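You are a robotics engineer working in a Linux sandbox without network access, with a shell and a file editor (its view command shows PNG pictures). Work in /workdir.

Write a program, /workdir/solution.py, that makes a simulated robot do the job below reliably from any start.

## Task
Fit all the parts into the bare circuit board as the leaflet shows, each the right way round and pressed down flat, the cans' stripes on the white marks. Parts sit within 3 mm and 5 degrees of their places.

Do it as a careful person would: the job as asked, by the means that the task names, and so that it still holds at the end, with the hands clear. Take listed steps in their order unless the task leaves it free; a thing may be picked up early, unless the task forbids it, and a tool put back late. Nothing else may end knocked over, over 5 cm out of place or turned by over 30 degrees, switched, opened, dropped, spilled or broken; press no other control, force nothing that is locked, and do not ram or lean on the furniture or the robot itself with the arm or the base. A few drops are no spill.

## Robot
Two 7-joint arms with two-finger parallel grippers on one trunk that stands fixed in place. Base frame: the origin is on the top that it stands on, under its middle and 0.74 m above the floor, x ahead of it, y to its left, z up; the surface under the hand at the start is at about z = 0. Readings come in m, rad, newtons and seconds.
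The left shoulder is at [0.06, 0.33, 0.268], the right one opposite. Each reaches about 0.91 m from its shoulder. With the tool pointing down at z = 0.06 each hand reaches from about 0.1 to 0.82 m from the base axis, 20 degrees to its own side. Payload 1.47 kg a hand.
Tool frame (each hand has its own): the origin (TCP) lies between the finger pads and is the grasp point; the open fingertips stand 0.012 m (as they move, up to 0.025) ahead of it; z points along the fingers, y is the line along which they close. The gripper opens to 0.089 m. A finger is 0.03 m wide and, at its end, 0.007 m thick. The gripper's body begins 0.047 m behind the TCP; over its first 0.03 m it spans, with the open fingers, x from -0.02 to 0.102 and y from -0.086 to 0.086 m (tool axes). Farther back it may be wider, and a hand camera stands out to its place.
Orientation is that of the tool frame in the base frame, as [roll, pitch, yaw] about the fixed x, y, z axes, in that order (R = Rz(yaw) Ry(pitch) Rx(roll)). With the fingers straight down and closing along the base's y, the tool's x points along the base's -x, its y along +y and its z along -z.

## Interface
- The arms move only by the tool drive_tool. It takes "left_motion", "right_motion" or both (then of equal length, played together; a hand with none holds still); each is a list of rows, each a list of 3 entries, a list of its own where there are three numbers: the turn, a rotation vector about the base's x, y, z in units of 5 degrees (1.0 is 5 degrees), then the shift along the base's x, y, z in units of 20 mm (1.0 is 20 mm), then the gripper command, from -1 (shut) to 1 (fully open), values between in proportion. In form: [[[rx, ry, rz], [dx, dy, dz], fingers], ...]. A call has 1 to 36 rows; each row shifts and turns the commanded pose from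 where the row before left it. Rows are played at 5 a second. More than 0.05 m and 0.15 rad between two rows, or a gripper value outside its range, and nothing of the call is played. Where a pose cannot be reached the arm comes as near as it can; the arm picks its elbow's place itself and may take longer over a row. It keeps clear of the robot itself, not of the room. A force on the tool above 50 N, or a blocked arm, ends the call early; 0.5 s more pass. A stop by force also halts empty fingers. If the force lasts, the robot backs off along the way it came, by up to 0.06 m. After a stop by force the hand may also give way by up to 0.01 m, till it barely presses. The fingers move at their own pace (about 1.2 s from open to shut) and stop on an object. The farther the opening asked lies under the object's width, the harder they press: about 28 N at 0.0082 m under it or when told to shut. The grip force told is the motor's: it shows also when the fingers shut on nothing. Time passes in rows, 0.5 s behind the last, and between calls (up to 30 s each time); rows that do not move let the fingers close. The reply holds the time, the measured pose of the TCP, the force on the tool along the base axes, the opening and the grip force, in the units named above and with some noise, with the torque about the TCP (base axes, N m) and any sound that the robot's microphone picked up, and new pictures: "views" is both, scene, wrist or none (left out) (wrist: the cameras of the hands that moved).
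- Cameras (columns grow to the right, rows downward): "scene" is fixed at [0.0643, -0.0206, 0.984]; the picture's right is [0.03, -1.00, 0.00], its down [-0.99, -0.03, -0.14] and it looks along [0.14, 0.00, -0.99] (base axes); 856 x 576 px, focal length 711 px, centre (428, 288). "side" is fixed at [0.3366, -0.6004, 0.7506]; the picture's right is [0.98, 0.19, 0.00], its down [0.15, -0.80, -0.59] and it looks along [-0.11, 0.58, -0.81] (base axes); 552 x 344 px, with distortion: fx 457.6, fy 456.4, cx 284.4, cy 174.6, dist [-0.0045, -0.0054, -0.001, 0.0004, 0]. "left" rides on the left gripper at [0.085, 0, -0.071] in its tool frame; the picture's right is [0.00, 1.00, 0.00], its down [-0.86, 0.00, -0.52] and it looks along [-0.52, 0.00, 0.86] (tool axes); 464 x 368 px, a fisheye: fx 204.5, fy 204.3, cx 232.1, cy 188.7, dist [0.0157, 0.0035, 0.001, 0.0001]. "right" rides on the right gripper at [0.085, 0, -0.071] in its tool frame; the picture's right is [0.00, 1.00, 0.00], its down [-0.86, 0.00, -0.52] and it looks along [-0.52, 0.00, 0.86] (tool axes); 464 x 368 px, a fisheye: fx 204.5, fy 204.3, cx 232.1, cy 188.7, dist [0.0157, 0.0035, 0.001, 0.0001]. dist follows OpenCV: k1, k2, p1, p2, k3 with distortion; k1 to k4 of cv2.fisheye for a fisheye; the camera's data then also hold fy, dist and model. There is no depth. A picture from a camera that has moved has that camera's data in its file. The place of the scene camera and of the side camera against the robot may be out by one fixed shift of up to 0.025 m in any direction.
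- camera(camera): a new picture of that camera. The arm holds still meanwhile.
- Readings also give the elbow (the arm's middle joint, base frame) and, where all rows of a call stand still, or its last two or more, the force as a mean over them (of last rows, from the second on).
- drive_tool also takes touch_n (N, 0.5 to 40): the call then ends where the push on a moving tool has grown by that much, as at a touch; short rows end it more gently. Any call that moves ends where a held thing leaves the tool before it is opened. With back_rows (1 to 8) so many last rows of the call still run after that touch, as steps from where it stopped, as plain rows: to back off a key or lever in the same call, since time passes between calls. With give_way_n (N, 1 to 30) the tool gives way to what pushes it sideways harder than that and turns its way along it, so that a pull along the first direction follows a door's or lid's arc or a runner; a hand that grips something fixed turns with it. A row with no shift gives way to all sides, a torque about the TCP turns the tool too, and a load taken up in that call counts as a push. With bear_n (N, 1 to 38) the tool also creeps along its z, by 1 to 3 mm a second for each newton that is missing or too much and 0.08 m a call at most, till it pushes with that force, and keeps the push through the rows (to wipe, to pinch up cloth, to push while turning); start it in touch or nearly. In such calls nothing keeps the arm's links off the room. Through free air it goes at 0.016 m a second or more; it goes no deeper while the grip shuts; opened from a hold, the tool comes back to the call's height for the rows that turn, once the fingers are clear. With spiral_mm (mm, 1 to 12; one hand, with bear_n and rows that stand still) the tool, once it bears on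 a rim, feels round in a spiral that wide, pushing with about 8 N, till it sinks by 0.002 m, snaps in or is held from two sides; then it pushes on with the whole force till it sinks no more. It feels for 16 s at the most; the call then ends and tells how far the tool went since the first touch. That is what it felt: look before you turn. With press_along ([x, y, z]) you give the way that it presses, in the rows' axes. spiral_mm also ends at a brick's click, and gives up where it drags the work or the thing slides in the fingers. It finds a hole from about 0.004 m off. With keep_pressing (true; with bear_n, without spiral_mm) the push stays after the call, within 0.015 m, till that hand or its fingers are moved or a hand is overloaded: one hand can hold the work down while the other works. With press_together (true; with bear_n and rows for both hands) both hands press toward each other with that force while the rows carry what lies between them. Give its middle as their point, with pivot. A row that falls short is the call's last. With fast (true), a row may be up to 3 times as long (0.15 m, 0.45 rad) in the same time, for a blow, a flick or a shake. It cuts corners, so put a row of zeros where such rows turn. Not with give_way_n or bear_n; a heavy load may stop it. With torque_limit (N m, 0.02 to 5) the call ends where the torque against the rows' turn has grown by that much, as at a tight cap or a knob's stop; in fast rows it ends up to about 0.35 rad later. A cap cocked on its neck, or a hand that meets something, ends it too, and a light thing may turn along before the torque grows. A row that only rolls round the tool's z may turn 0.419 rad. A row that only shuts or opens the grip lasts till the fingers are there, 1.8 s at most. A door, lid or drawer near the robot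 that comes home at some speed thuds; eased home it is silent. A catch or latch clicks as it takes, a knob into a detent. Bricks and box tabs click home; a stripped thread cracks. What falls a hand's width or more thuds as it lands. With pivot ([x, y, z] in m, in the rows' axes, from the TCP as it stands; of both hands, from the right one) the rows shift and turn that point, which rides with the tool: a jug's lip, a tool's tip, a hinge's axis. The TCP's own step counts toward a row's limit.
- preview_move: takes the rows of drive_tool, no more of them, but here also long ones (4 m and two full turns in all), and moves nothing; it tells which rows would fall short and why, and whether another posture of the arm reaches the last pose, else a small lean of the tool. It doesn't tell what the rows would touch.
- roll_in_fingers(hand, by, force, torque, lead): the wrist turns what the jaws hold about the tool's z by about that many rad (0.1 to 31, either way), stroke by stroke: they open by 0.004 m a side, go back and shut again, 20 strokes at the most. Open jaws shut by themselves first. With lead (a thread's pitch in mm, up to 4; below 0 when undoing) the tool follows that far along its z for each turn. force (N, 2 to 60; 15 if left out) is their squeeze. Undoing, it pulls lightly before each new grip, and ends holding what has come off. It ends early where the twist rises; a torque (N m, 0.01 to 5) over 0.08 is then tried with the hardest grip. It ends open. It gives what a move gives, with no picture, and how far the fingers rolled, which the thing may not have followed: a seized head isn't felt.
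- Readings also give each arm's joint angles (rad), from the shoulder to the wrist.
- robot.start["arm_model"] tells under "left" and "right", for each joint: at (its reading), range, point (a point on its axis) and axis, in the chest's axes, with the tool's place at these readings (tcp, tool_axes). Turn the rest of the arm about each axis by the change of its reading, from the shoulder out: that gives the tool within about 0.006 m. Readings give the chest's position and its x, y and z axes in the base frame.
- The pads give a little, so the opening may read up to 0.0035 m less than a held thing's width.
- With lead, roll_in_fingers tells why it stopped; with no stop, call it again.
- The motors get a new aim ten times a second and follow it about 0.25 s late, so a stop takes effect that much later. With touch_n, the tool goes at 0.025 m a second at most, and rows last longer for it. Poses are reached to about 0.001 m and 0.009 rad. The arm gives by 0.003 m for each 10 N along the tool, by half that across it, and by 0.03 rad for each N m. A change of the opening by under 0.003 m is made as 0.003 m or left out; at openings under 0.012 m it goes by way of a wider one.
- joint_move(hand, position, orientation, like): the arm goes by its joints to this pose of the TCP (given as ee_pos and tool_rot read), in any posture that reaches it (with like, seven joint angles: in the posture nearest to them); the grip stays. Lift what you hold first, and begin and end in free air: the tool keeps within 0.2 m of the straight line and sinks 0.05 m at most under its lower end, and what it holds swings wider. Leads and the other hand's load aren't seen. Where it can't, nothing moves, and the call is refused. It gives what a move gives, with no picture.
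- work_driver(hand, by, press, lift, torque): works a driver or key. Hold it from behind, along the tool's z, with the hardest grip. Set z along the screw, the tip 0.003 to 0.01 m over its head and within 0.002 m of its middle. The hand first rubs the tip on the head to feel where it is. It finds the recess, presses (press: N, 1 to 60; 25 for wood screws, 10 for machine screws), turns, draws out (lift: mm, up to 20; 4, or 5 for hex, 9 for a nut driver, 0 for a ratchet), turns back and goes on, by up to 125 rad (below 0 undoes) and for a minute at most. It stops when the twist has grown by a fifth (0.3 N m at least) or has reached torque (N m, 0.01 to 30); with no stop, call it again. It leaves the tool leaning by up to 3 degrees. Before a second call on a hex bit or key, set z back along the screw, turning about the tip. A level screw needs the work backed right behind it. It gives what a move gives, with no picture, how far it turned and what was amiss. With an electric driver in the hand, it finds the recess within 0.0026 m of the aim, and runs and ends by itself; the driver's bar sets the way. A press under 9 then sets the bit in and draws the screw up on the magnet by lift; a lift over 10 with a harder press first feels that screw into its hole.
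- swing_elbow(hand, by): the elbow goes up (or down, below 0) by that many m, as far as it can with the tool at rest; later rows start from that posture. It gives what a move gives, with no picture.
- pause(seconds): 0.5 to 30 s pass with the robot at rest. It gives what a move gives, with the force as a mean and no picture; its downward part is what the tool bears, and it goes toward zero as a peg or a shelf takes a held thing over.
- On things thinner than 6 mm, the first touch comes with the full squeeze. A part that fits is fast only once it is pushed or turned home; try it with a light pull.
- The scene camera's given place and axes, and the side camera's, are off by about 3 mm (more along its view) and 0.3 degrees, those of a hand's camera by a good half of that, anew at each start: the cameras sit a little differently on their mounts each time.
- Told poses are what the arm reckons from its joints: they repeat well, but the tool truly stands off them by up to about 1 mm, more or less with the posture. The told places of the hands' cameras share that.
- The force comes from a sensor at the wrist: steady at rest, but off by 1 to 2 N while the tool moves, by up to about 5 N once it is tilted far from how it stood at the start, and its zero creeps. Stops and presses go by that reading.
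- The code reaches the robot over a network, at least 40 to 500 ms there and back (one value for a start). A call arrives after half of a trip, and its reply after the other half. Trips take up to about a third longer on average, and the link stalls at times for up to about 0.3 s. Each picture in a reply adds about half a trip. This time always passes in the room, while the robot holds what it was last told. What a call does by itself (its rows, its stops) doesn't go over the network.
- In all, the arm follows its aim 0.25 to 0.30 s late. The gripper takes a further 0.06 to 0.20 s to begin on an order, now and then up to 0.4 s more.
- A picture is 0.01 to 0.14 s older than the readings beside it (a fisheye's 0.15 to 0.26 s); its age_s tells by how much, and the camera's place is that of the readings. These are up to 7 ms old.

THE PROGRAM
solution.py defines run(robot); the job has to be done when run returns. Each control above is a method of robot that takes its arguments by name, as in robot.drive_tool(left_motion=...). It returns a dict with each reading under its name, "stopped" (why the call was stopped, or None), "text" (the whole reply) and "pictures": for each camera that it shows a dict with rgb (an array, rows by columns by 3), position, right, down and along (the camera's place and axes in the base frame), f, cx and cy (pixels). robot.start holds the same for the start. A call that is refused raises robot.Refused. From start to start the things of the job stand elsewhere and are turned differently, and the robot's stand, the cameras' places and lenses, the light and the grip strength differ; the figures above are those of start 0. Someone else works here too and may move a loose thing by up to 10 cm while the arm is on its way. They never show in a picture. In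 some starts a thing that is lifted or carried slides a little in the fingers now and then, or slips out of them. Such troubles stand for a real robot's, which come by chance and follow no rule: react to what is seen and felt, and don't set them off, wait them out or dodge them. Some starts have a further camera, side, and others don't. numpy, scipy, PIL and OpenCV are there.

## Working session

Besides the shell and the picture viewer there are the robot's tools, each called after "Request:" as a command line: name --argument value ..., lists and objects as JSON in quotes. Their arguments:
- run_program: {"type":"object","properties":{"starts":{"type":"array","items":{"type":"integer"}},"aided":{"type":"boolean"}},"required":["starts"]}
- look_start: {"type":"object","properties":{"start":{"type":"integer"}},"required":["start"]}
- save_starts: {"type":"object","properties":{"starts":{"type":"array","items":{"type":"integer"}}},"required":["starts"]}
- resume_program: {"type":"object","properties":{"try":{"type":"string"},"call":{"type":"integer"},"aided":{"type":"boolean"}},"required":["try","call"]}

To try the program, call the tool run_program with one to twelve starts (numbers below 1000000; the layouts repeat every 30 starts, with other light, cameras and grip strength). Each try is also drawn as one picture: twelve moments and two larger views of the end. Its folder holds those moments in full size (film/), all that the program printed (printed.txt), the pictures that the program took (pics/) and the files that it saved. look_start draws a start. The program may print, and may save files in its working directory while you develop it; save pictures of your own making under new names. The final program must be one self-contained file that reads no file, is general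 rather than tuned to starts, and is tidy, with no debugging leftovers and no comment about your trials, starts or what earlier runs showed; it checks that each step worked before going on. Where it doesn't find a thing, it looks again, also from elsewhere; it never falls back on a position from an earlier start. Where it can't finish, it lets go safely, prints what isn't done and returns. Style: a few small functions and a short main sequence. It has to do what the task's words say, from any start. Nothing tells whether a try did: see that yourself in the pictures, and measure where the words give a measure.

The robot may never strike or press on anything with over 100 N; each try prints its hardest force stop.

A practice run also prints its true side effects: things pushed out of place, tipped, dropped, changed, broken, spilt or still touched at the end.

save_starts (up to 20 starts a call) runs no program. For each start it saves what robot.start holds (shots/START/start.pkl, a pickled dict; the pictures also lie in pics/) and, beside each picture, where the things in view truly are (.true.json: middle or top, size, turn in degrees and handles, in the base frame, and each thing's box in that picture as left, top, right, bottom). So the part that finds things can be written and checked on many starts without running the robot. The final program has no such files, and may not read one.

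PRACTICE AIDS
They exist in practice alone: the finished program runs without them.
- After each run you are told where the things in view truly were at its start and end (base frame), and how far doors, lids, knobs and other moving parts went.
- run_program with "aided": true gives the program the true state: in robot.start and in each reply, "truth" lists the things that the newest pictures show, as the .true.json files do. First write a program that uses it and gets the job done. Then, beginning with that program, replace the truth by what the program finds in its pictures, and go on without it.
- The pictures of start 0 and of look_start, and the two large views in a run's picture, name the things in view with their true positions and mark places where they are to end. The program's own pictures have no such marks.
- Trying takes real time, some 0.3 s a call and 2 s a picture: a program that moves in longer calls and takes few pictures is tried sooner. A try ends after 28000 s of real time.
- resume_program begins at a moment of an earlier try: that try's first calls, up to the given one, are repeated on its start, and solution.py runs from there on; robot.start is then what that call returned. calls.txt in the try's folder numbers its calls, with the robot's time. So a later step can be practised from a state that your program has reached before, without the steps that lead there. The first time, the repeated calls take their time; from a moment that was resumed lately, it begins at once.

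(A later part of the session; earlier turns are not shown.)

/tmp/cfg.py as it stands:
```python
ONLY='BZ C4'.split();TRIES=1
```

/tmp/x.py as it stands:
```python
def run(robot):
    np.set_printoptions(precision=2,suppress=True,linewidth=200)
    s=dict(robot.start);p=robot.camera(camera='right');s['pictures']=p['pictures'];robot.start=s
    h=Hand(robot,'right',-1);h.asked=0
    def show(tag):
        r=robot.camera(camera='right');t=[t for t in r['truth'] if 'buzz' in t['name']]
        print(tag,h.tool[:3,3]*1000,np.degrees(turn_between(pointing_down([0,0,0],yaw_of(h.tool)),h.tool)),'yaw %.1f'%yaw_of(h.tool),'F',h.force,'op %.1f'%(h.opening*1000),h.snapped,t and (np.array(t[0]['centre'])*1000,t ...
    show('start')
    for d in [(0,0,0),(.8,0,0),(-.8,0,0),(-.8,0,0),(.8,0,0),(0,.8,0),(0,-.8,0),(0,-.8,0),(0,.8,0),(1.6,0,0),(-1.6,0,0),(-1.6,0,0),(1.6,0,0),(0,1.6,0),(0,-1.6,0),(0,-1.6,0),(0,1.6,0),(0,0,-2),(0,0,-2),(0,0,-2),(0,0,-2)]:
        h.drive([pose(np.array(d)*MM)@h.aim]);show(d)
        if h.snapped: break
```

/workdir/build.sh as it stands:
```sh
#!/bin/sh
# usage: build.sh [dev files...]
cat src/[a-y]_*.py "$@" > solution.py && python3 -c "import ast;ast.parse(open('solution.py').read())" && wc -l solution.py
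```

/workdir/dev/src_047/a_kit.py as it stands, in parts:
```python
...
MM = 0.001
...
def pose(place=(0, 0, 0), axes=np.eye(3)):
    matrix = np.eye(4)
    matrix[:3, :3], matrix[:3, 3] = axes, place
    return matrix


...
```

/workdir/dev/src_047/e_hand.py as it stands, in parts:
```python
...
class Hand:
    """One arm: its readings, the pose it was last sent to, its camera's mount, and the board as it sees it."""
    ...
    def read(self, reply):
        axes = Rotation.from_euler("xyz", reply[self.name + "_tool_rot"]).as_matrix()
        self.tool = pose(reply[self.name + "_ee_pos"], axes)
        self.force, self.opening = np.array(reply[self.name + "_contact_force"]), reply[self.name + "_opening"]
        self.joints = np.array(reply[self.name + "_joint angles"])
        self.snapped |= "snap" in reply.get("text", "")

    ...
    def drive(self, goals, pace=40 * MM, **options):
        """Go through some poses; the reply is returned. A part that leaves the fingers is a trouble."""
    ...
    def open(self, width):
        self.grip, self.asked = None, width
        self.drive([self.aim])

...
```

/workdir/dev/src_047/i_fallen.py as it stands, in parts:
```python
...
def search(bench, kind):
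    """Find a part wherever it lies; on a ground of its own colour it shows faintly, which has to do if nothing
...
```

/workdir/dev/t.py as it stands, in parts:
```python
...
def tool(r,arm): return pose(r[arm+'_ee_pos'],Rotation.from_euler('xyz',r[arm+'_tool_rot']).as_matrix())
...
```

```bash
cd /workdir && sed -n 95,260p runs/047_start59/calls.txt | cut -c1-220; cat runs/047_start59/printed.txt
```

```text
95 157.3 s drive_tool
96 158.2 s drive_tool
97 159.0 s drive_tool
98 159.9 s drive_tool
99 160.7 s drive_tool
100 162.0 s drive_tool
101 162.8 s drive_tool
102 163.7 s drive_tool
103 164.6 s drive_tool
104 165.4 s drive_tool
105 166.3 s drive_tool
106 167.1 s drive_tool
107 168.1 s drive_tool
108 168.9 s drive_tool
109 170.4 s drive_tool
110 171.4 s drive_tool
111 172.7 s drive_tool
112 173.7 s drive_tool
113 182.8 s drive_tool
114 184.5 s drive_tool
115 186.2 s drive_tool
116 187.9 s joint_move
117 188.0 s preview_move
118 188.1 s preview_move
119 193.6 s drive_tool
120 194.8 s drive_tool
121 194.9 s camera
122 197.1 s drive_tool
123 199.2 s drive_tool
124 201.5 s drive_tool
125 202.9 s drive_tool
126 204.4 s drive_tool
127 205.7 s drive_tool
128 208.6 s drive_tool
129 210.5 s drive_tool
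130 211.3 s drive_tool
131 212.2 s drive_tool
132 213.1 s drive_tool
133 213.9 s drive_tool
134 214.8 s drive_tool
135 216.0 s drive_tool
136 216.9 s drive_tool
137 217.8 s drive_tool
138 218.6 s drive_tool
139 219.8 s drive_tool
140 220.7 s drive_tool
141 221.6 s drive_tool
142 222.4 s drive_tool
143 223.2 s drive_tool
144 224.1 s drive_tool
145 225.4 s drive_tool
146 226.2 s drive_tool
147 227.3 s drive_tool
148 228.1 s drive_tool
149 229.0 s drive_tool
150 230.4 s drive_tool
151 231.5 s drive_tool
152 232.4 s drive_tool
153 233.2 s drive_tool
154 234.1 s drive_tool
155 234.9 s drive_tool
156 236.2 s drive_tool
157 237.0 s drive_tool
158 237.9 s drive_tool
159 238.7 s drive_tool
160 239.6 s drive_tool
161 240.8 s drive_tool
162 242.3 s drive_tool
163 243.1 s drive_tool
164 244.0 s drive_tool
165 244.8 s drive_tool
166 245.7 s drive_tool
167 246.9 s drive_tool
168 247.8 s drive_tool
169 248.6 s drive_tool
170 249.5 s drive_tool
171 250.3 s drive_tool
172 251.2 s drive_tool
173 252.6 s drive_tool
174 254.3 s drive_tool
175 255.1 s drive_tool
176 256.0 s drive_tool
177 256.8 s drive_tool
178 257.8 s drive_tool
179 259.0 s drive_tool
180 259.9 s drive_tool
181 260.7 s drive_tool
182 261.6 s drive_tool
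183 262.5 s drive_tool
184 263.3 s drive_tool
185 264.1 s drive_tool
186 265.0 s drive_tool
187 265.9 s drive_tool
188 266.7 s drive_tool
189 268.0 s drive_tool
190 268.8 s drive_tool
191 269.9 s drive_tool
192 271.3 s drive_tool
193 272.4 s drive_tool
194 273.4 s drive_tool
195 274.7 s drive_tool
196 276.7 s drive_tool
197 277.5 s drive_tool
198 278.4 s drive_tool
199 279.3 s drive_tool
200 280.1 s drive_tool
201 281.0 s drive_tool
202 281.8 s drive_tool
203 282.8 s drive_tool
204 283.7 s drive_tool
205 284.5 s drive_tool
206 285.4 s drive_tool
207 286.2 s drive_tool
208 287.1 s drive_tool
209 288.4 s drive_tool
210 288.5 s preview_move
211 294.9 s drive_tool
212 296.2 s drive_tool
213 296.2 s camera
214 296.4 s preview_move
215 300.3 s drive_tool
216 301.5 s drive_tool
217 301.6 s camera
218 301.8 s preview_move
219 305.6 s drive_tool
220 306.8 s drive_tool
221 306.9 s camera
222 320.1 s drive_tool
223 321.1 s drive_tool
224 321.2 s preview_move
225 326.9 s drive_tool
226 328.1 s drive_tool
227 328.2 s camera
228 328.4 s preview_move
229 331.6 s drive_tool
230 332.9 s drive_tool
231 333.0 s camera
232 333.1 s preview_move
233 336.4 s drive_tool
234 337.6 s drive_tool
235 337.7 s camera
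236 337.8 s preview_move
237 341.1 s drive_tool
238 342.3 s drive_tool
239 342.4 s camera
240 342.5 s preview_move
241 345.8 s drive_tool
242 347.0 s drive_tool
243 347.1 s camera
244 347.3 s preview_move
245 350.5 s drive_tool
246 351.8 s drive_tool
247 351.9 s camera
248 382.0 s preview_move
249 382.1 s preview_move
250 383.9 s drive_tool
251 386.6 s drive_tool
252 388.4 s drive_tool
253 389.8 s drive_tool
254 391.3 s drive_tool
255 392.3 s drive_tool
256 394.9 s drive_tool
257 396.7 s drive_tool
258 397.5 s drive_tool
259 398.4 s drive_tool
260 399.2 s drive_tool
buzzer BZ: the part was not heard to go home
buzzer BZ: the part was not heard to go home
buzzer BZ: the part was not heard to go home
buzzer BZ: no pins were felt under the part
buzzer BZ: the part has to be laid in the open first
buzzer BZ: the left hand did not get where it was sent
buzzer BZ: the left hand did not get where it was sent
buzzer BZ: the left hand did not get where it was sent
buzzer BZ: the left hand did not get where it was sent
buzzer BZ: the left hand did not get where it was sent
buzzer BZ: the left hand did not get where it was sent
buzzer BZ: the left hand did not get where it was sent
buzzer BZ: the left hand did not get where it was sent
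buzzer BZ: the left hand did not get where it was sent
buzzer BZ: the left hand did not get where it was sent
terminal J1: the left hand did not get where it was sent
terminal J1: the left hand did not get where it was sent
terminal J1: the left hand did not get where it was sent
terminal J1: the left hand did not get where it was sent
terminal J1: the left hand did not get where it was sent
terminal J1: the left hand did not get where it was sent
terminal J1: the left hand did not get where it was sent
terminal J1: the left hand did not get where it was sent
terminal J1: the left hand did not get where it was sent
terminal J1: the left hand did not get where it was sent
terminal J1: the left hand did not get where it was sent
terminal J1: the left hand did not get where it was sent
terminal J1: the left hand did not get where it was sent
terminal J1: the left hand did not get where it was sent
terminal J1: the left hand did not get where it was sent
small transformer T2: the left hand did not get where it was sent
small transformer T2: the left hand did not get where it was sent
small transformer T2: the left hand did not get where it was sent
small transformer T2: the left hand did not get where it was sent
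small transformer T2: the left hand did not get where it was sent
small transformer T2: the left hand did not get where it was sent
small transformer T2: the left hand did not get where it was sent
small transformer T2: the left hand did not get where it was sent
small transformer T2: the left hand did not get where it was sent
small transformer T2: the left hand did not get where it was sent
small transformer T2: the left hand did not get where it was sent
small transformer T2: the left hand did not get where it was sent
small transformer T2: the left hand did not get where it was sent
small transformer T2: the left hand did not get where it was sent
small transformer T2: the left hand did not get where it was sent
film capacitor C5: the left hand did not get where it was sent
film capacitor C5: the left hand did not get where it was sent
film capacitor C5: the left hand did not get where it was sent
film capacitor C5: the left hand did not get where it was sent
film capacitor C5: the left hand did not get where it was sent
film capacitor C5: the left hand did not get where it was sent
film capacitor C5: the left hand did not get where it was sent
film capacitor C5: the left hand did not get where it was sent
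film capacitor C5: the left hand did not get where it was sent
film capacitor C5: the left hand did not get where it was sent
film capacitor C5: the left hand did not get where it was sent
film capacitor C5: the left hand did not get where it was sent
film capacitor C5: the left hand did not get where it was sent
film capacitor C5: the left hand did not get where it was sent
film capacitor C5: the left hand did not get where it was sent
film capacitor C6: the left hand did not get where it was sent
film capacitor C6: the left hand did not get where it was sent
film capacitor C6: the left hand did not get where it was sent
film capacitor C6: the left hand did not get where it was sent
film capacitor C6: the left hand did not get where it was sent
film capacitor C6: the left hand did not get where it was sent
film capacitor C6: the left hand did not get where it was sent
film capacitor C6: the left hand did not get where it was sent
film capacitor C6: the left hand did not get where it was sent
film capacitor C6: the left hand did not get where it was sent
film capacitor C6: the left hand did not get where it was sent
film capacitor C6: the left hand did not get where it was sent
film capacitor C6: the left hand did not get where it was sent
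film capacitor C6: the left hand did not get where it was sent
film capacitor C6: the left hand did not get where it was sent
fuse F1: the left hand did not get where it was sent
fuse F1: the left hand did not get where it was sent
fuse F1: the left hand did not get where it was sent
fuse F1: the left hand did not get where it was sent
fuse F1: the left hand did not get where it was sent
fuse F1: the left hand did not get where it was sent
fuse F1: the left hand did not get where it was sent
fuse F1: the left hand did not get where it was sent
fuse F1: the left hand did not get where it was sent
fuse F1: the left hand did not get where it was sent
fuse F1: the left hand did not get where it was sent
fuse F1: the left hand did not get where it was sent
fuse F1: the left hand did not get where it was sent
fuse F1: the left hand did not get where it was sent
fuse F1: the left hand did not get where it was sent
fuse F2: the left hand did not get where it was sent
fuse F2: the left hand did not get where it was sent
fuse F2: the left hand did not get where it was sent
fuse F2: the left hand did not get where it was sent
fuse F2: the left hand did not get where it was sent
fuse F2: the left hand did not get where it was sent
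fuse F2: the left hand did not get where it was sent
fuse F2: the left hand did not get where it was sent
fuse F2: the left hand did not get where it was sent
fuse F2: the left hand did not get where it was sent
fuse F2: the left hand did not get where it was sent
fuse F2: the left hand did not get where it was sent
fuse F2: the left hand did not get where it was sent
fuse F2: the left hand did not get where it was sent
fuse F2: the left hand did not get where it was sent
black can C1: the left hand did not get where it was sent
black can C1: the left hand did not get where it was sent
black can C1: the left hand did not get where it was sent
black can C1: the left hand did not get where it was sent
black can C1: the left hand did not get where it was sent
black can C1: the left hand did not get where it was sent
black can C1: the left hand did not get where it was sent
black can C1: the left hand did not get where it was sent
black can C1: the left hand did not get where it was sent
black can C1: the left hand did not get where it was sent
black can C1: the left hand did not get where it was sent
black can C1: the left hand did not get where it was sent
black can C1: the left hand did not get where it was sent
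black can C1: the left hand did not get where it was sent
black can C1: the left hand did not get where it was sent
black can C2: the left hand did not get where it was sent
black can C2: the left hand did not get where it was sent
black can C2: the left hand did not get where it was sent
black can C2: the left hand did not get where it was sent
black can C2: the left hand did not get where it was sent
black can C2: the left hand did not get where it was sent
black can C2: the left hand did not get where it was sent
black can C2: the left hand did not get where it was sent
black can C2: the left hand did not get where it was sent
black can C2: the left hand did not get where it was sent
black can C2: the left hand did not get where it was sent
black can C2: the left hand did not get where it was sent
black can C2: the left hand did not get where it was sent
black can C2: the left hand did not get where it was sent
black can C2: the left hand did not get where it was sent
black can C3: the left hand did not get where it was sent
black can C3: the left hand did not get where it was sent
black can C3: the left hand did not get where it was sent
black can C3: the left hand did not get where it was sent
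black can C3: the left hand did not get where it was sent
black can C3: the left hand did not get where it was sent
black can C3: the left hand did not get where it was sent
black can C3: the left hand did not get where it was sent
black can C3: the left hand did not get where it was sent
black can C3: the left hand did not get where it was sent
black can C3: the left hand did not get where it was sent
black can C3: the left hand did not get where it was sent
black can C3: the left hand did not get where it was sent
black can C3: the left hand did not get where it was sent
black can C3: the left hand did not get where it was sent
control card U1: the left hand did not get where it was sent
control card U1: the left hand did not get where it was sent
control card U1: the left hand did not get where it was sent
control card U1: the left hand did not get where it was sent
control card U1: the left hand did not get where it was sent
control card U1: the left hand did not get where it was sent
control card U1: the left hand did not get where it was sent
control card U1: the left hand did not get where it was sent
control card U1: the left hand did not get where it was sent
control card U1: the left hand did not get where it was sent
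control card U1: the left hand did not get where it was sent
control card U1: the left hand did not get where it was sent
control card U1: the left hand did not get where it was sent
control card U1: the left hand did not get where it was sent
control card U1: the left hand did not get where it was sent
heat sink Q1: the left hand did not get where it was sent
heat sink Q1: the left hand did not get where it was sent
heat sink Q1: the left hand did not get where it was sent
heat sink Q1: the left hand did not get where it was sent
heat sink Q1: the left hand did not get where it was sent
heat sink Q1: the left hand did not get where it was sent
heat sink Q1: the left hand did not get where it was sent
heat sink Q1: the left hand did not get where it was sent
heat sink Q1: the left hand did not get where it was sent
heat sink Q1: the left hand did not get where it was sent
heat sink Q1: the left hand did not get where it was sent
heat sink Q1: the left hand did not get where it was sent
heat sink Q1: the left hand did not get where it was sent
heat sink Q1: the left hand did not get where it was sent
heat sink Q1: the left hand did not get where it was sent
heat sink Q2: the left hand did not get where it was sent
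heat sink Q2: the left hand did not get where it was sent
heat sink Q2: the left hand did not get where it was sent
heat sink Q2: the left hand did not get where it was sent
heat sink Q2: the left hand did not get where it was sent
heat sink Q2: the left hand did not get where it was sent
heat sink Q2: the left hand did not get where it was sent
heat sink Q2: the left hand did not get where it was sent
heat sink Q2: the left hand did not get where it was sent
heat sink Q2: the left hand did not get where it was sent
heat sink Q2: the left hand did not get where it was sent
heat sink Q2: the left hand did not get where it was sent
heat sink Q2: the left hand did not get where it was sent
heat sink Q2: the left hand did not get where it was sent
heat sink Q2: the left hand did not get where it was sent
brown can C4: the left hand did not get where it was sent
brown can C4: the left hand did not get where it was sent
brown can C4: the left hand did not get where it was sent
brown can C4: the left hand did not get where it was sent
brown can C4: the left hand did not get where it was sent
brown can C4: the left hand did not get where it was sent
brown can C4: the left hand did not get where it was sent
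brown can C4: the left hand did not get where it was sent
brown can C4: the left hand did not get where it was sent
brown can C4: the left hand did not get where it was sent
brown can C4: the left hand did not get where it was sent
brown can C4: the left hand did not get where it was sent
brown can C4: the left hand did not get where it was sent
brown can C4: the left hand did not get where it was sent
brown can C4: the left hand did not get where it was sent
inductor L1: the left hand did not get where it was sent
inductor L1: the left hand did not get where it was sent
inductor L1: the left hand did not get where it was sent
inductor L1: the left hand did not get where it was sent
inductor L1: the left hand did not get where it was sent
inductor L1: the left hand did not get where it was sent
inductor L1: the left hand did not get where it was sent
inductor L1: the left hand did not get where it was sent
inductor L1: the left hand did not get where it was sent
inductor L1: the left hand did not get where it was sent
inductor L1: the left hand did not get where it was sent
inductor L1: the left hand did not get where it was sent
inductor L1: the left hand did not get where it was sent
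inductor L1: the left hand did not get where it was sent
inductor L1: the left hand did not get where it was sent
large transformer T1: the left hand did not get where it was sent
large transformer T1: the left hand did not get where it was sent
large transformer T1: the left hand did not get where it was sent
large transformer T1: the left hand did not get where it was sent
large transformer T1: the left hand did not get where it was sent
large transformer T1: the left hand did not get where it was sent
large transformer T1: the left hand did not get where it was sent
large transformer T1: the left hand did not get where it was sent
large transformer T1: the left hand did not get where it was sent
large transformer T1: the left hand did not get where it was sent
large transformer T1: the left hand did not get where it was sent
large transformer T1: the left hand did not get where it was sent
large transformer T1: the left hand did not get where it was sent
large transformer T1: the left hand did not get where it was sent
large transformer T1: the left hand did not get where it was sent
clearing away: the left hand did not get where it was sent
clearing away: the left hand did not get where it was sent
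Not fitted: buzzer BZ, terminal J1, small transformer T2, film capacitor C5, film capacitor C6, fuse F1, fuse F2, black can C1, black can C2, black can C3, control card U1, heat sink Q1, heat sink Q2, brown can C4, inductor L1, large transformer T1
```

```bash
cd /workdir && python3 - <<'E'
s=open('/tmp/x.py').read()
a=s.index("    for d in [");b=s.index("\n",a)
s=s[:a]+"    for d in [(0,0,0)]+[(0,0,-1.2)]*8:"+s[b:]
open('/tmp/x2.py','w').write(s)
E
./build.sh /tmp/x2.py
```

```text
1609 solution.py
```

Request:
resume_program --try "047_start59" --call 149 --aided true

```text
start 59: the program ran to its end; ended at 238 s after 20 calls; force stops 0; side effects: tht buzzer is still touched; picture: runs/050_start59/film.png
truly, at the start (base frame, m): round buzzer middle [0.198, 0.163, 0.016], turned -90.0 degrees; blue relay middle [0.198, -0.223, 0.019], turned -90.0 degrees; green terminal connector middle [0.198, 0.287, 0.02], turned -90.0 degrees; small transformer middle [0.198, 0.225, 0.02], turned -90.0 degrees; red film capacitor middle [0.198, -0.285, 0.021], turned -90.0 degrees; red film capacitor middle [0.198, -0.347, 0.021], turned -90.0 degrees; orange blade fuse middle [0.26, 0.287, 0.017], turned -90.0 degrees; orange blade fuse middle [0.26, 0.225, 0.017], turned -90.0 degrees; black can capacitor middle [0.322, 0.287, 0.024], turned -90.0 degrees; black can capacitor middle [0.322, 0.225, 0.024], turned -90.0 degrees; black can capacitor middle [0.26, 0.163, 0.024], turned -90.0 degrees; green control card middle [0.259, -0.223, 0.025], turned -90.0 degrees; heat sink middle [0.323, -0.232, 0.03], turned -90.0 degrees; heat sink middle [0.323, -0.338, 0.03], turned -90.0 degrees; copper ring inductor middle [0.26, -0.291, 0.03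], turned -90.0 degrees; brown can capacitor middle [0.26, -0.347, 0.031], turned -90.0 degrees
truly, at the end (base frame, m): round buzzer middle [0.217, -0.005, 0.028], turned -90.0 degrees; blue relay middle [0.207, -0.112, 0.025], turned -90.0 degrees; green terminal connector middle [0.198, 0.287, 0.02], turned -90.0 degrees; small transformer middle [0.198, 0.225, 0.02], turned -90.0 degrees; red film capacitor middle [0.198, -0.347, 0.021], turned -90.0 degrees; orange blade fuse middle [0.26, 0.287, 0.017], turned -90.0 degrees; orange blade fuse middle [0.26, 0.225, 0.017], turned -90.0 degrees; black can capacitor middle [0.322, 0.287, 0.024], turned -90.0 degrees; black can capacitor middle [0.322, 0.225, 0.024], turned -90.0 degrees; black can capacitor middle [0.26, 0.163, 0.024], turned -90.0 degrees; green control card middle [0.259, -0.223, 0.025], turned -90.0 degrees; heat sink middle [0.323, -0.232, 0.03], turned -90.0 degrees; heat sink middle [0.323, -0.338, 0.03], turned -90.0 degrees; copper ring inductor middle [0.26, -0.291, 0.03], turned -90.0 degrees; brown can capacitor middle [0.26, -0.347, 0.031], turned -90.0 degrees; large transformer middle [0.322, 0.16, 0.032], turned -90.0 degrees
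start [217.5  -4.5  52.3] [ 0.06 -0.03  0.  ] yaw -89.8 F [-3.2 -3.9 18.8] op 12.1 False (array([217.,  -5.,  28.]), -89.0, 0)
(0, 0, 0) [217.5  -4.6  52.3] [0.29 0.21 0.  ] yaw 269.8 F [-1.9 -4.  18.5] op 12.1 False (array([217.,  -5.,  28.]), -90.0, 0)
(0, 0, -1.2) [217.6  -4.5  52.3] [ 0.29  0.2  -0.  ] yaw 269.7 F [-2.5 -5.1 21.2] op 12.1 False (array([217.,  -5.,  28.]), -90.0, 1)
(0, 0, -1.2) [217.7  -4.5  52.1] [ 0.29  0.2  -0.  ] yaw 269.7 F [-2.9 -5.9 23.8] op 12.1 False (array([217.,  -5.,  28.]), -90.0, 1)
(0, 0, -1.2) [217.5  -4.2  50.2] [0.29 0.21 0.  ] yaw 269.8 F [-3.8 -5.6 23.8] op 12.1 False (array([217.,  -5.,  28.]), -90.0, 1)
(0, 0, -1.2) [217.4  -4.   49.2] [0.29 0.21 0.  ] yaw 269.8 F [-3.4 -5.5 23.7] op 12.1 False (array([217.,  -5.,  28.]), -90.0, 0)
(0, 0, -1.2) [217.4  -3.5  47.6] [0.29 0.21 0.  ] yaw 269.8 F [-3.1 -4.4 22.2] op 12.1 False (array([217.,  -5.,  28.]), -90.0, 0)
(0, 0, -1.2) [217.6  -3.5  46.9] [ 0.4  0.2 -0. ] yaw 269.8 F [-3.7 -3.1 22.3] op 12.1 False (array([217.,  -5.,  28.]), -90.0, 0)
(0, 0, -1.2) [217.6  -3.5  45.9] [ 0.4  0.2 -0. ] yaw 269.8 F [-4.2 -3.6 23.9] op 12.1 False (array([217.,  -5.,  28.]), -90.0, 0)
(0, 0, -1.2) [217.5  -3.4  44.8] [ 0.4  0.2 -0. ] yaw 269.8 F [-4.6 -4.5 26.2] op 12.1 False (array([217.,  -5.,  28.]), -90.0, 0)
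```

```bash
cd /workdir; awk '/===== brown can/{f=1} /===== inductor/{f=0} f' runs/046_start46/trace.txt | cut -c1-260 | head -50; python3 - <<'E'
import glob,re
tot=0;n=0
for f in sorted(glob.glob('/workdir/runs/0[34]*_start*/trace.txt')):
    if int(f.split('/')[3][:3])<37: continue
    L=open(f).read().split('\n');site=None
    for i,l in enumerate(L):
        if '=====' in l: site=l.split()[-3]
        m=re.search(r' press (1[5-9]|2\d) ',l)
        if m:
            tot+=1
            if 'SNAP' not in l and ' press 39' not in L[i+1]:
                n+=1;print(f.split('/')[3],site,l[:150])
print(n,tot)
E
```

```text
[ 832] ===== brown can C4 call 602
[ 837] choose left [(0.24, 'l', 74, 25, '*'), (0.27, 'l', 74, 25), (0.3, 'l', 74, 25)] 0.24
[ 848] confirm [ 260.1 -348.1   13.9][ 0.  0. -0.] -> [ 259.9 -345.7   13.9][ 0. -0. -0.]
[ 860] closed 25.0 24.9 [ 0.5  0.  -0.1] [-0.3 -0.4  0.1] 
[ 866] roll [ 0.5  0.  -1. ][-0.   0.  -2.7] [('brown can ca', -90.0, 0, [256.0, -76.0, 66.0])]
[ 874]  press 6  [ 0.1 -0.3  7.1][ 0.2 -0.2  0.2] 11.7/-1 9.2/-0 8.3/3 7.3/4 7.1/10
[ 876]   caught [0.4 0.9 0.1] [-1.8 -7.   0.5]
[ 880]  press 21  [ 0.3 -0.8  6.7][-0.  -0.2 -0.1] 6.8/10 6.8/14 6.8/18 6.7/22
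[ 886]  press 6  [ 0.1 -0.6  6.8][ 0.  -0.2  0. ] 11.2/0 8.6/0 8.5/3 6.8/5 6.8/8
[ 888]   caught [-0.3  0.7 -0.1] [ 0.6 -5.6 -1.8]
[ 892]  press 23  [ 0.4 -1.   6.8][-0.3  0.   0.2] 7.0/10 7.0/17 7.0/20 7.0/22 6.8/26
[ 899]  press 6  [ 0.3 -0.6  7.1][-0.3 -0.1 -0.1] 11.0/-0 8.6/-0 8.0/2 7.1/4 7.1/8
[ 901]   caught [0.1 0.4 0.2] [-0.  -6.  -2.1]
[ 906]  press 25  [ 0.5 -0.9  6.7][-0.2 -0.2 -0.1] 6.8/10 6.9/16 6.9/20 6.8/23 6.7/28
[ 912]  press 6  [ 0.5 -0.6  6.7][ 0.1 -0.1 -8.1] 10.6/-0 8.6/-0 6.8/3 6.8/5 6.7/9
[ 914]   caught [0.1 0.8 0. ] [-0.9 -6.1 -2.3]
[ 919]  press 27  [ 0.3 -0.9  6.6][ 0.1  0.1 -8.3] 6.7/10 6.7/16 6.7/20 6.7/23 6.6/28
[ 925]  press 6  [-0.2 -0.1  6.7][0.1 0.1 8. ] 10.8/-1 8.2/-0 6.7/2 6.7/8
[ 927]   caught [ 0.2  1.8 -0.6] [ 0.2 -6.7  1.4]
[ 933]  press 29  [-1.3 -0.1  5.9][ 0.  -0.1  8.3] 6.7/7 6.7/12 6.7/15 6.7/19 6.7/24 6.7/27 5.9/29
[ 939]  press 6  [0.3 0.  6. ][ 0.  -0.1  0.1] 10.2/-1 8.0/-0 6.0/2 6.0/7
[ 941]   free [ 0.2  4.6 -0.1] [ 0.6 -0.7 -3.3]
[ 947]  press 6  [ 0.3 -0.6  6. ][-0.3 -0.2  0.1] 10.1/-0 7.8/-1 6.2/0 5.9/5 6.0/8
[ 949]   free [-0.1  3.9  0. ] [ 0.9 -1.5 -3.8]
[ 955]  press 6  [-0.7 -0.3  5.8][-0.3 -0.1 -0.2] 9.8/-1 7.9/-0 6.1/1 5.8/6 5.8/9
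[ 957]   caught [-0.   0.8 -0.1] [-0.1 -7.7 -0.7]
[ 963]  press 29  [ 1.  -0.7  5.3][-0.4 -0.4  0.1] 5.9/9 5.9/13 5.9/16 5.9/22 5.8/25 5.7/27 5.3/30
[ 970]  press 6  [ 0.2 -0.6  6.6][-0.3 -0.2 -8. ] 9.8/-1 7.3/-0 6.6/2 6.6/6
[ 972]   caught [-0.   1.  -0.1] [-0.6 -5.1 -1.7]
[ 978]  press 29  [ 0.2 -0.7  5.2][-0.3 -0.2 -8. ] 5.4/7 5.4/11 5.4/14 5.4/19 5.4/24 5.4/27 5.2/30
[ 982]  press 39  [ 0.6 -0.3 -3.4][ 0.   0.2 -7.8] 3.8/31 2.3/33 0.7/33 -2.6/29 -3.4/34
[ 984]   caught [-0.1 -0.5 -0. ] [  3.9   0.5 -18.9]
[1003]  press 39  top 8.8/0 7.0/0 5.2/0 5.2/6 4.9/9 5.0/12 5.0/16 4.9/20 4.9/24 4.9/26 4.9/31 4.8/34 4.8/38 4.8/41
[1004] TROUBLE the part was not heard to go home  [] ['persist', 'fit', 'insert']
[1019] spots [[243.0, -57.0, 30.0]]
[1066] lying 6 1.59 (array([243.7, -58.2,  33.2]), 'z', array([-19. ,  98.2,  -0. ]), 'x', array([-97.2, -18.8,  13.9])) [('red film cap', -90.0, 0, [226.0, -76.0, 27.0]), ('brown can ca', -170.0, 90, [244.0, -62.0, 33.0])]
[1066] choose right [(1.3, 'r', 45, 45, '*'), (1.3, 'r', 225, 45), (1.31, 'l', 76, 45)] 1.3
[1114] closed 45.4 46.0 [0.5 0.  0.2] [0.3 0.1 0.8] 
[1115] TROUBLE the part has to be laid in the open first  [] ['persist', 'fit', 'take_lying']
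[1115] choose right [(0.0, 'r', 74, 46, '*'), (0.0, 'r', 254, 46), (0.0, 'r', 164, 46)] 0.0
[1119] STOPPED 815 stopped in row 5 (right hand): the held thing left the tool; the commanded pose is now the measured one
[1119] TROUBLE the part slipped out of the fingers  [] ['free_hands', 'lay_down', 'travel', 'move', 'drive']
[1134] spots [[244.0, -9.0, 31.0], [486.0, 55.0, 10.0]]
[1171] lying 6 1.55 (array([244.3,  -7.8,  33.3]), 'z', array([-27.4,  96.2,  -0. ]), 'x', array([-58.5, -16.7,  79.3])) [('round buzzer', -90.0, 0, [217.0, -4.0, 22.0]), ('brown can ca', -164.0, 90, [245.0, -11.0, 33.0])]
[1212] choose left [(0.31, 'l', 168, 25, '*'), (0.45, 'r', 312, 25), (0.46, 'l', 168, 25)] 0.31
[1223] closed 25.0 24.3 [-0.6  0.   0.4] [-1.  -0.2 -0.1] 
[1252] held [-0.2 -0.7  2. ][ 1.2 -0.4 -5. ] [('brown can ca', 41.0, 45, [281.0, -25.0, 169.0])]
[1263] closed 25.0 24.9 [0.7 0.  0.5] [-0.2 -1.   0.3] 
[1295] roll [ 0.5  0.3 -0.8][-0.   0.   1.5] [('brown can ca', -86.0, 1, [255.0, -76.0, 67.0])]
[1304]  press 6  [ 0.2 -0.2  6. ][-0.1 -0.   0. ] 12.3/0 10.0/-0 8.0/0 6.7/3 6.0/8
037_start11 BZ [ 213]  press 15  [0.5 0.4 6. ][-0.  -0.4 -0.1] 6.0/9 6.0/15
037_start11 F2 [ 501]  press 21  [0.2 0.3 5.6][ 0.3  0.1 -0.1] 6.0/10 6.0/15 6.0/18 5.6/22
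037_start18 F2 [ 484]  press 21  [0.3 0.2 5.1][0.3 0.1 0.3] 5.4/10 5.4/14 5.4/19 5.1/21
037_start22 F1 [ 434]  press 21  [0.  0.4 5.5][ 0.1  0.1 -0. ] 5.9/10 5.9/14 5.8/18 5.5/22
037_start23 L1 [1376]  press 21  [-0.1 -0.3  8. ][-0.  -0.2  0.2] 8.0/8 8.1/12 8.0/15 8.0/21
037_start23 L1 [1390]  press 23  [-0.6 -0.   7.8][-0.  -0.3 -0.1] 7.9/7 7.9/12 7.9/16 7.9/20 7.8/25
037_start26 C1 [ 622]  press 15  [0.3 0.6 6.1][-0.1 -0.  -0.1] 6.1/9 6.1/15
037_start26 C1 [ 636]  press 17  [0.5 0.5 6. ][ 0.1 -0.1  0. ] 6.0/9 6.0/14 6.0/22
037_start26 C2 [ 695]  press 15  [0.3 0.6 6.1][-0.  -0.  -0.1] 6.1/9 6.1/15
037_start26 C3 [ 752]  press 15  [1.  0.4 6.2][-0.3 -0.1 -0.1] 6.3/8 6.2/14
038_start10 F1 [ 604]  press 21  [0.4 0.5 5.4][ 0.3  0.1 -0.1] 5.7/11 5.6/16 5.4/20
038_start10 C4 [5729]  press 21  [ 0.6 -0.4  6. ][ 0.3 -0.1  0. ] 6.0/10 6.0/14 6.0/19 6.0/25
038_start10 L1 [5963]  press 21  [1.1 0.7 5.9][-0.1 -0.1 -0.1] 6.0/7 6.0/12 6.0/19 5.9/23
038_start12 F1 [ 581]  press 21  [-0.1  0.6  5.4][ 0.3 -0.   0.2] 5.9/9 5.9/13 5.5/18 5.4/22
038_start12 F1 [ 592]  press 23  [0.1 0.7 4.8][ 0.3  0.1 -0.2] 5.6/10 5.4/14 5.3/20 4.8/24
038_start12 C4 [1408]  press 21  [ 0.8 -0.2  6.1][-0.1 -0.3 -0.1] 6.1/9 6.1/15 6.1/18 6.1/21
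038_start13 C1 [4720]  press 15  [0.4 0.3 6.3][ 0.1 -0.   0.1] 6.3/9 6.3/13 6.3/19
038_start27 C2 [3413]  press 15  [-0.7  0.2  6.1][ 0.3 -0.1  0. ] 6.2/8 6.2/10 6.1/15
038_start27 C4 [7227]  press 21  [ 0.5 -0.3  6.2][-0.2 -0.1 -0.2] 6.2/10 6.2/16 6.2/19 6.2/22
038_start28 L1 [1496]  press 21  [0.9 1.1 6. ][-0.1 -0.2 -0.1] 6.2/10 6.2/14 6.2/19 6.0/22
038_start29 C4 [2546]  press 21  [0.4 0.4 5.6][ 0.2 -0.3 -0.1] 5.7/8 5.6/14 5.6/21
038_start29 C4 [2558]  press 23  [0.2 0.2 5.4][0.3 0.  0.1] 5.8/8 5.8/13 5.4/19 5.4/24
039_start1 F1 [ 670]  press 21  [0.4 0.2 5.3][ 0.2 -0.3 -0. ] 5.9/9 5.9/12 5.5/18 5.3/22
039_start1 F1 [ 685]  press 23  [0.4 0.1 5.1][-0.1 -0.3 -0.3] 5.5/11 5.5/15 5.4/21 5.1/23
039_start1 C2 [1148]  press 15  [0.7 0.1 6.2][ 0.2  0.  -0.1] 6.2/10 6.2/14 6.2/18
039_start10 C5 [ 480]  press 21  [0.2 2.4 5.8][0.1 0.1 0.1] 6.1/8 6.1/14 5.9/18 5.8/23
039_start17 F1 [ 625]  press 21  [-0.2  0.6  5.3][ 0.2 -0.1 -0. ] 5.9/9 5.7/12 5.4/16 5.3/21
039_start17 T1 [1510]  press 21  [-0.3 -0.3  6.1][-0.5 -0.   0.2] 6.4/12 6.3/14 6.2/18 6.1/23
039_start22 F1 [ 608]  press 21  [0.5 0.3 5.1][ 0.2 -0.1 -0.1] 5.9/8 5.8/15 5.5/18 5.1/21
039_start26 BZ [ 431]  press 15  [0.2 0.1 5.5][-0.2  0.1 -0.1] 5.6/8 5.6/12 5.5/19
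039_start26 BZ [ 445]  press 17  [-0.4 -1.   5.5][ -0.1  -0.2 -11.9] 5.8/9 5.5/14 5.5/18
039_start26 BZ [ 458]  press 19  [0.2 0.2 5.7][-0.1  0.1 12. ] 5.7/7 5.7/15 5.7/19
039_start26 BZ [ 473]  press 21  [ 0.1 -1.3  5. ][ -0.5  -0.2 -24.1] 5.6/9 5.3/12 5.1/18 5.0/22
039_start26 BZ [ 532]  press 23  [-1.6 -2.3  3.9][-0.4  0.2 24.1] 4.6/10 4.6/14 4.6/18 3.9/23
041_start13 BZ [ 649]  press 15  [ 0.2 -0.9  6.5][0.1 0.1 0.1] 6.6/10 6.6/14 6.5/20
041_start13 BZ [ 664]  press 17  [-1.1 -1.1  6.4][ -0.2  -0.3 -12. ] 6.4/11 6.4/17
041_start13 BZ [ 716]  press 19  [ 0.7 -2.4  4.9][-0.1 -0.2 12.2] 5.2/10 5.1/13 4.9/17 4.9/20
043_start34 F1 [ 468]  press 21  [-0.1  0.2  5.3][ 0.3 -0.2 -0. ] 5.8/9 5.8/15 5.6/18 5.3/23
043_start34 F1 [ 485]  press 23  [0.5 0.3 1.9][ 0.1 -0.1  0.2] 5.7/11 5.6/14 5.4/18 3.3/19 3.0/22 1.9/24
045_start46 BZ [ 286]  press 15  [-0.1 -0.7  4.7][ 0.2 -0.3  0. ] 4.7/8 4.7/15
045_start46 BZ [ 366]  press 17  [-1.1 -0.3  3.1][ -0.   -0.3 -24. ] 3.1/8 3.1/16
045_start46 BZ [ 376]  press 19  [-0.6 -0.7  3.1][  0.1  -0.1 -12.1] 3.1/8 3.1/14 3.1/20
045_start46 C1 [ 465]  press 15  [ 0.3 -0.4  6.3][ 0.2 -0.2 -0.1] 6.3/9 6.3/13 6.3/17
045_start46 C1 [ 475]  press 17  [ 0.2 -0.4  6.2][ 0.1 -0.2 -0.1] 6.2/7 6.2/14 6.2/18
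045_start46 C1 [ 486]  press 19  [-0.3 -0.2  6.1][ 0.2 -0.2  0. ] 6.1/8 6.1/11 6.1/15 6.1/22
045_start46 C1 [ 498]  press 21  [-0.  -0.9  6.2][-0.1 -0.1 -7.8] 6.2/8 6.2/11 6.2/15 6.2/22
045_start46 C1 [ 510]  press 23  [0.5 0.1 6.4][ 0.1 -0.2  8. ] 6.4/7 6.4/14 6.4/18 6.4/22 6.4/27
045_start46 C1 [ 522]  press 23  [ 0.2 -0.2  6.1][ 0.2 -0.3  0. ] 6.2/6 6.2/13 6.2/17 6.2/20 6.1/23
045_start46 C1 [ 534]  press 23  [-0.6 -0.7  6.2][-0.1 -0.1 -8.1] 6.2/7 6.2/11 6.2/15 6.2/21 6.2/24
045_start46 C1 [ 547]  press 23  [-0.3  0.3  6. ][ 0.1 -0.1  8. ] 6.2/9 6.2/16 5.9/18 6.0/23
045_start46 C1 [ 558]  press 23  [-0.2 -0.2  6.1][ 0.1 -0.2  0. ] 6.2/7 6.2/11 6.2/18 6.1/21 6.1/25
045_start46 C1 [ 571]  press 23  [ 0.1 -0.3  6.1][ 0.1 -0.3 -8.2] 6.3/7 6.3/14 6.2/17 6.2/21 6.1/27
045_start46 C1 [ 583]  press 23  [-0.   1.1  5.8][ 0.1 -0.2  7.9] 5.9/6 5.9/14 5.9/17 5.9/22 5.8/27
045_start46 C1 [ 604]  press 23  [0.8 0.9 5.6][ 0.3 -0.  -0.1] 5.7/8 5.7/14 5.7/18 5.7/21 5.6/25
045_start46 C1 [ 623]  press 23  [-0.3  2.1  5.7][ 0.1 -0.2  8. ] 5.8/10 5.8/14 5.8/18 5.7/22 5.7/28
045_start46 C1 [ 691]  press 23  [1.6 0.1 5.2][-0.2 -0.5 -8.4] 5.3/9 5.3/14 5.3/19 5.2/23
045_start46 C1 [ 719]  press 23  [1.4 1.1 5.3][ 0.1 -0.1 -0.2] 5.3/9 5.3/16 5.3/20 5.3/24
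045_start46 C1 [ 739]  press 23  [0.6 2.  4.8][0.1 0.  7.9] 4.8/9 4.8/13 4.8/20 4.8/23
045_start46 C1 [ 751]  press 23  [1.4 1.2 4.9][ 0.1 -0.1 -0.1] 4.9/12 4.9/14 4.9/18 4.9/22
045_start46 C1 [ 780]  press 23  [0.5 2.1 4.7][0.3 0.  8.1] 4.8/13 4.7/15 4.7/20 4.7/23
045_start46 C1 [ 834]  press 23  [1.8 0.4 4.7][-0.  -0.5 -8. ] 4.7/10 4.7/16 4.7/20 4.7/23
045_start46 C1 [ 854]  press 23  [1.6 1.5 4.3][ 0.  -0.  -0.2] 4.3/12 4.3/16 4.3/20 4.3/24
045_start46 C2 [ 914]  press 15  [-0.3 -0.3  6.2][ 0.2  0.1 -0.1] 6.2/8 6.2/13 6.2/22
045_start46 C2 [ 924]  press 17  [-0.4 -0.2  6.1][ 0.2 -0.3 -0. ] 6.2/8 6.2/14 6.1/18
045_start46 C2 [ 934]  press 19  [-0.2 -0.1  6.3][ 0.1 -0.2 -0. ] 6.3/8 6.3/12 6.3/21
045_start46 C2 [ 945]  press 21  [-0.  -0.8  5.9][ 0.1  0.1 -8.2] 5.9/7 5.9/16 5.9/21
045_start46 C2 [ 956]  press 23  [-0.4  0.2  6.2][-0.2 -0.   8.3] 6.2/8 6.2/16 6.2/21 6.2/25
045_start46 C2 [ 967]  press 23  [ 0.7 -0.2  6. ][ 0.3 -0.3 -0.1] 6.1/8 6.1/14 6.1/18 6.0/25
045_start46 C2 [ 987]  press 23  [0.1 0.6 5.7][ 0.4 -0.4  8.1] 5.9/10 5.9/16 5.9/20 5.7/28
045_start46 C2 [ 999]  press 23  [ 0.3 -0.5  5.8][ 0.3  0.1 -8. ] 5.8/10 5.8/15 5.8/20 5.8/24
045_start46 C2 [1011]  press 23  [0.3 0.1 5.5][-0.1 -0.4 -0.2] 5.7/10 5.7/16 5.7/21 5.5/29
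045_start46 C2 [1022]  press 23  [0.1 0.6 5.4][-0.2 -0.1  7.8] 5.5/10 5.5/16 5.4/24
045_start46 C2 [1034]  press 23  [ 0.8 -0.6  5.4][ 0.3 -0.2 -7.9] 5.4/8 5.4/13 5.4/21 5.4/26
045_start46 C2 [1045]  press 23  [ 0.4 -0.   5.3][ 0.2  0.1 -0. ] 5.3/8 5.3/14 5.3/22 5.3/27
045_start46 C2 [1056]  press 23  [0.  0.7 5.3][-0.2 -0.1  8.1] 5.6/8 5.6/13 5.3/20 5.3/26
045_start46 C2 [1121]  press 23  [1.2 2.1 4.6][-0.  -0.2  8.2] 4.6/10 4.6/14 4.6/20 4.6/27
045_start46 C3 [1318]  press 15  [ 0.7 -0.6  5.7][-0.1 -0.   0. ] 5.7/7 5.7/16
045_start46 C3 [1328]  press 17  [-0.2 -0.   5.8][-0.2  0.   0.1] 5.8/9 5.8/16
045_start46 C3 [1338]  press 19  [-1.  -0.2  5.6][-0.  -0.2  0.1] 5.6/7 5.6/13 5.6/22
045_start46 C3 [1348]  press 21  [-0.3 -0.6  5.7][ 0.3 -0.2 -8. ] 5.7/9 5.7/16 5.7/21
045_start46 C3 [1359]  press 23  [-1.   0.7  5.7][-0.3 -0.1  7.9] 5.8/10 5.8/18 5.7/25
045_start46 C3 [1369]  press 23  [-0.9  0.5  5.5][ 0.1 -0.1  0.1] 5.5/9 5.5/16 5.5/25
045_start46 C3 [1380]  press 23  [0.4 0.7 5.1][ 0. -0.  8.] 5.4/10 5.4/16 5.4/21 5.1/28
045_start46 C3 [1391]  press 23  [ 0.2 -0.6  5.1][-0.1 -0.4 -8.2] 5.1/7 5.1/14 5.1/22
045_start46 C3 [1409]  press 23  [-0.4  0.6  5. ][0.  0.2 7.9] 5.0/10 5.0/16 5.0/25
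045_start46 C3 [1428]  press 23  [-0.3 -0.   4.8][-0.4 -0.1 -0.1] 4.8/10 4.8/15 4.8/23
045_start46 C3 [1445]  press 23  [ 0.1 -0.5  4.8][-0.  -0.3 -7.7] 4.8/10 4.8/16 4.8/26
045_start46 C3 [1455]  press 23  [0.1 0.8 4.8][0.2 0.1 7.9] 4.8/10 4.8/15 4.8/25
045_start46 C3 [1466]  press 23  [0.8 0.5 4.1][ 0.4 -0.1 -0.1] 4.9/13 4.9/20 4.1/24
045_start46 C3 [1576]  press 23  [1.2 1.  3. ][0.  0.  0.1] 3.0/13 3.0/18 3.0/26
046_start46 C1 [ 521]  press 15  [0.7 0.4 5.3][ 0.2 -0.1 -0.1] 5.5/9 5.4/13 5.3/17
046_start46 C1 [ 532]  press 17  [0.5 0.7 4.5][-0.2 -0.1  0.2] 4.9/11 4.8/15 4.5/18
046_start46 C3 [ 657]  press 15  [0.2 0.2 4.7][ 0.1  0.1 -0.1] 4.9/8 4.9/13 4.7/17
046_start46 C3 [ 667]  press 17  [0.1 0.1 4.9][0.2 0.1 0.2] 5.0/10 5.0/14 4.9/17
046_start46 C4 [ 880]  press 21  [ 0.3 -0.8  6.7][-0.  -0.2 -0.1] 6.8/10 6.8/14 6.8/18 6.7/22
046_start46 C4 [ 892]  press 23  [ 0.4 -1.   6.8][-0.3  0.   0.2] 7.0/10 7.0/17 7.0/20 7.0/22 6.8/26
046_start46 C4 [ 906]  press 25  [ 0.5 -0.9  6.7][-0.2 -0.2 -0.1] 6.8/10 6.9/16 6.9/20 6.8/23 6.7/28
046_start46 C4 [ 919]  press 27  [ 0.3 -0.9  6.6][ 0.1  0.1 -8.3] 6.7/10 6.7/16 6.7/20 6.7/23 6.6/28
046_start46 C4 [ 933]  press 29  [-1.3 -0.1  5.9][ 0.  -0.1  8.3] 6.7/7 6.7/12 6.7/15 6.7/19 6.7/24 6.7/27 5.9/29
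046_start46 C4 [ 963]  press 29  [ 1.  -0.7  5.3][-0.4 -0.4  0.1] 5.9/9 5.9/13 5.9/16 5.9/22 5.8/25 5.7/27 5.3/30
048_start46 C4 [ 205]  press 21  [ 0.2 -0.4  5.9][-0.1  0.  -0.1] 6.6/12 6.5/15 6.5/20 5.9/24
048_start59 BZ [ 156]  press 15  [ 0.1 -0.3  6.3][ 0.1 -0.2 -0.1] 6.3/7 6.3/13 6.3/19
048_start59 BZ [ 167]  press 17  [ 0.2 -0.2  6.2][ 0.1  0.3 -0.2] 6.3/11 6.3/15 6.2/22
103 586
```

```bash
cd /workdir && awk '$2>=872 && $2<=884' runs/046_start46/calls.txt | tr '\n' ';'; echo; cat > /tmp/rock.py <<'E'
def run(robot):
    np.set_printoptions(precision=1,suppress=True,linewidth=200)
    s=dict(robot.start)
    name=min(('left','right'),key=lambda n:s[n+'_ee_pos'][2])
    p=robot.camera(camera=name);s['pictures']=p['pictures'];robot.start=s
    h=Hand(robot,name,1 if name=='left' else -1);h.asked=0
    def show(tag):
        r=robot.camera(camera=name);t=sorted(r['truth'],key=lambda t:np.linalg.norm(np.array(t['centre'][:2])-h.tool[:2,3]))
        print(tag,h.tool[:3,3]*1000,'F',h.force,h.snapped,t and (t[0]['name'][:6],np.array(t[0]['centre'])*1000,t[0]['yaw'],t[0].get('tilt')))
    show('start')
    for d in STEPS:
        h.drive([pose(np.array(d)*MM)@h.aim]);show(d)
        if h.snapped: break
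E
echo "A=3.2;STEPS=[(A,0,0),(-2*A,0,0),(A,A,0),(0,-2*A,0),(0,A,0),(0,0,-2),(0,0,-2),(0,0,-2)]" > /tmp/cfg.py; ./build.sh /tmp/cfg.py /tmp/rock.py
```

```text
624 872.4 s drive_tool;625 873.3 s drive_tool;626 874.1 s drive_tool;627 875.4 s drive_tool;628 876.2 s drive_tool;629 877.1 s drive_tool;630 877.9 s drive_tool;631 878.8 s drive_tool;632 879.6 s drive_tool;633 881.0 s drive_tool;634 881.9 s drive_tool;635 882.7 s drive_tool;636 883.6 s drive_tool;
1612 solution.py
```

Request:
resume_program --try "046_start46" --call 632 --aided true

```text
start 46: the program ran to its end; ended at 888 s after 18 calls; force stops 0; side effects: tht big can is still touched; picture: runs/051_start46/film.png
truly, at the start (base frame, m): round buzzer middle [0.198, 0.163, 0.016], turned -90.0 degrees; blue relay middle [0.198, -0.223, 0.019], turned -90.0 degrees; green terminal connector middle [0.198, 0.287, 0.02], turned -90.0 degrees; small transformer middle [0.198, 0.225, 0.02], turned -90.0 degrees; red film capacitor middle [0.198, -0.285, 0.021], turned -90.0 degrees; red film capacitor middle [0.198, -0.347, 0.021], turned -90.0 degrees; orange blade fuse middle [0.26, 0.287, 0.017], turned -90.0 degrees; orange blade fuse middle [0.26, 0.225, 0.017], turned -90.0 degrees; black can capacitor middle [0.322, 0.287, 0.024], turned -90.0 degrees; black can capacitor middle [0.322, 0.225, 0.024], turned -90.0 degrees; black can capacitor middle [0.26, 0.163, 0.024], turned -90.0 degrees; green control card middle [0.259, -0.223, 0.025], turned -90.0 degrees; heat sink middle [0.323, -0.232, 0.03], turned -90.0 degrees; heat sink middle [0.323, -0.338, 0.03], turned -90.0 degrees; copper ring inductor middle [0.26, -0.291, 0.03], turned -90.0 degrees; brown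 can capacitor middle [0.26, -0.347, 0.031], turned -90.0 degrees
truly, at the end (base frame, m): round buzzer middle [0.217, -0.004, 0.022], turned -90.0 degrees; blue relay middle [0.207, -0.112, 0.025], turned -90.0 degrees; green terminal connector middle [0.207, 0.054, 0.026], turned -90.0 degrees; small transformer middle [0.207, 0.022, 0.026], turned -90.0 degrees; red film capacitor middle [0.226, -0.076, 0.027], turned -90.0 degrees; red film capacitor middle [0.203, -0.076, 0.027], turned -90.0 degrees; orange blade fuse middle [0.253, 0.054, 0.031], turned -90.0 degrees; orange blade fuse middle [0.279, 0.054, 0.031], turned -90.0 degrees; black can capacitor middle [0.237, 0.022, 0.03], turned -90.0 degrees; black can capacitor middle [0.285, 0.022, 0.03], turned -90.0 degrees; black can capacitor middle [0.261, 0.022, 0.03], turned -90.0 degrees; green control card middle [0.202, -0.034, 0.031], turned -90.0 degrees; heat sink middle [0.289, -0.094, 0.036], turned -90.0 degrees; heat sink middle [0.289, -0.026, 0.036], turned -90.0 degrees; copper ring inductor middle [0.26, -0.291, 0.03], turned -90.0 degrees; brown can capacitor middle [0.256, -0.077, 0.043], turned -87.0 degrees
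start [255.8 -75.4  73.6] F [-2.5  5.8 22.1] False ('brown ', array([256., -76.,  43.]), -87.0, 0)
(3.2, 0, 0) [256.3 -75.9  73.4] F [-7.1  5.8 24.9] False ('brown ', array([256., -77.,  43.]), -87.0, 2)
(-6.4, 0, 0) [255.7 -75.5  73.4] F [ 3.7  3.8 19.4] False ('brown ', array([256., -77.,  43.]), -87.0, 1)
(3.2, 3.2, 0) [255.8 -74.9  73.4] F [-1.5 -0.6 18.3] False ('brown ', array([256., -76.,  43.]), -87.0, 0)
(0, -6.4, 0) [255.8 -76.5  73.4] F [-2.3  9.1 23.5] False ('brown ', array([256., -77.,  43.]), -87.0, 2)
(0, 3.2, 0) [256.  -76.   73.3] F [-2.8  4.3 21.1] False ('brown ', array([256., -77.,  43.]), -87.0, 1)
(0, 0, -2) [256.  -76.   73.3] F [-3.8  5.5 25.1] False ('brown ', array([256., -77.,  43.]), -87.0, 2)
(0, 0, -2) [256.  -76.2  73.3] F [-4.6  7.4 29.4] False ('brown ', array([256., -77.,  43.]), -87.0, 2)
(0, 0, -2) [256.1 -76.5  73. ] F [-5.6  8.8 33.5] False ('brown ', array([256., -77.,  43.]), -87.0, 2)
```

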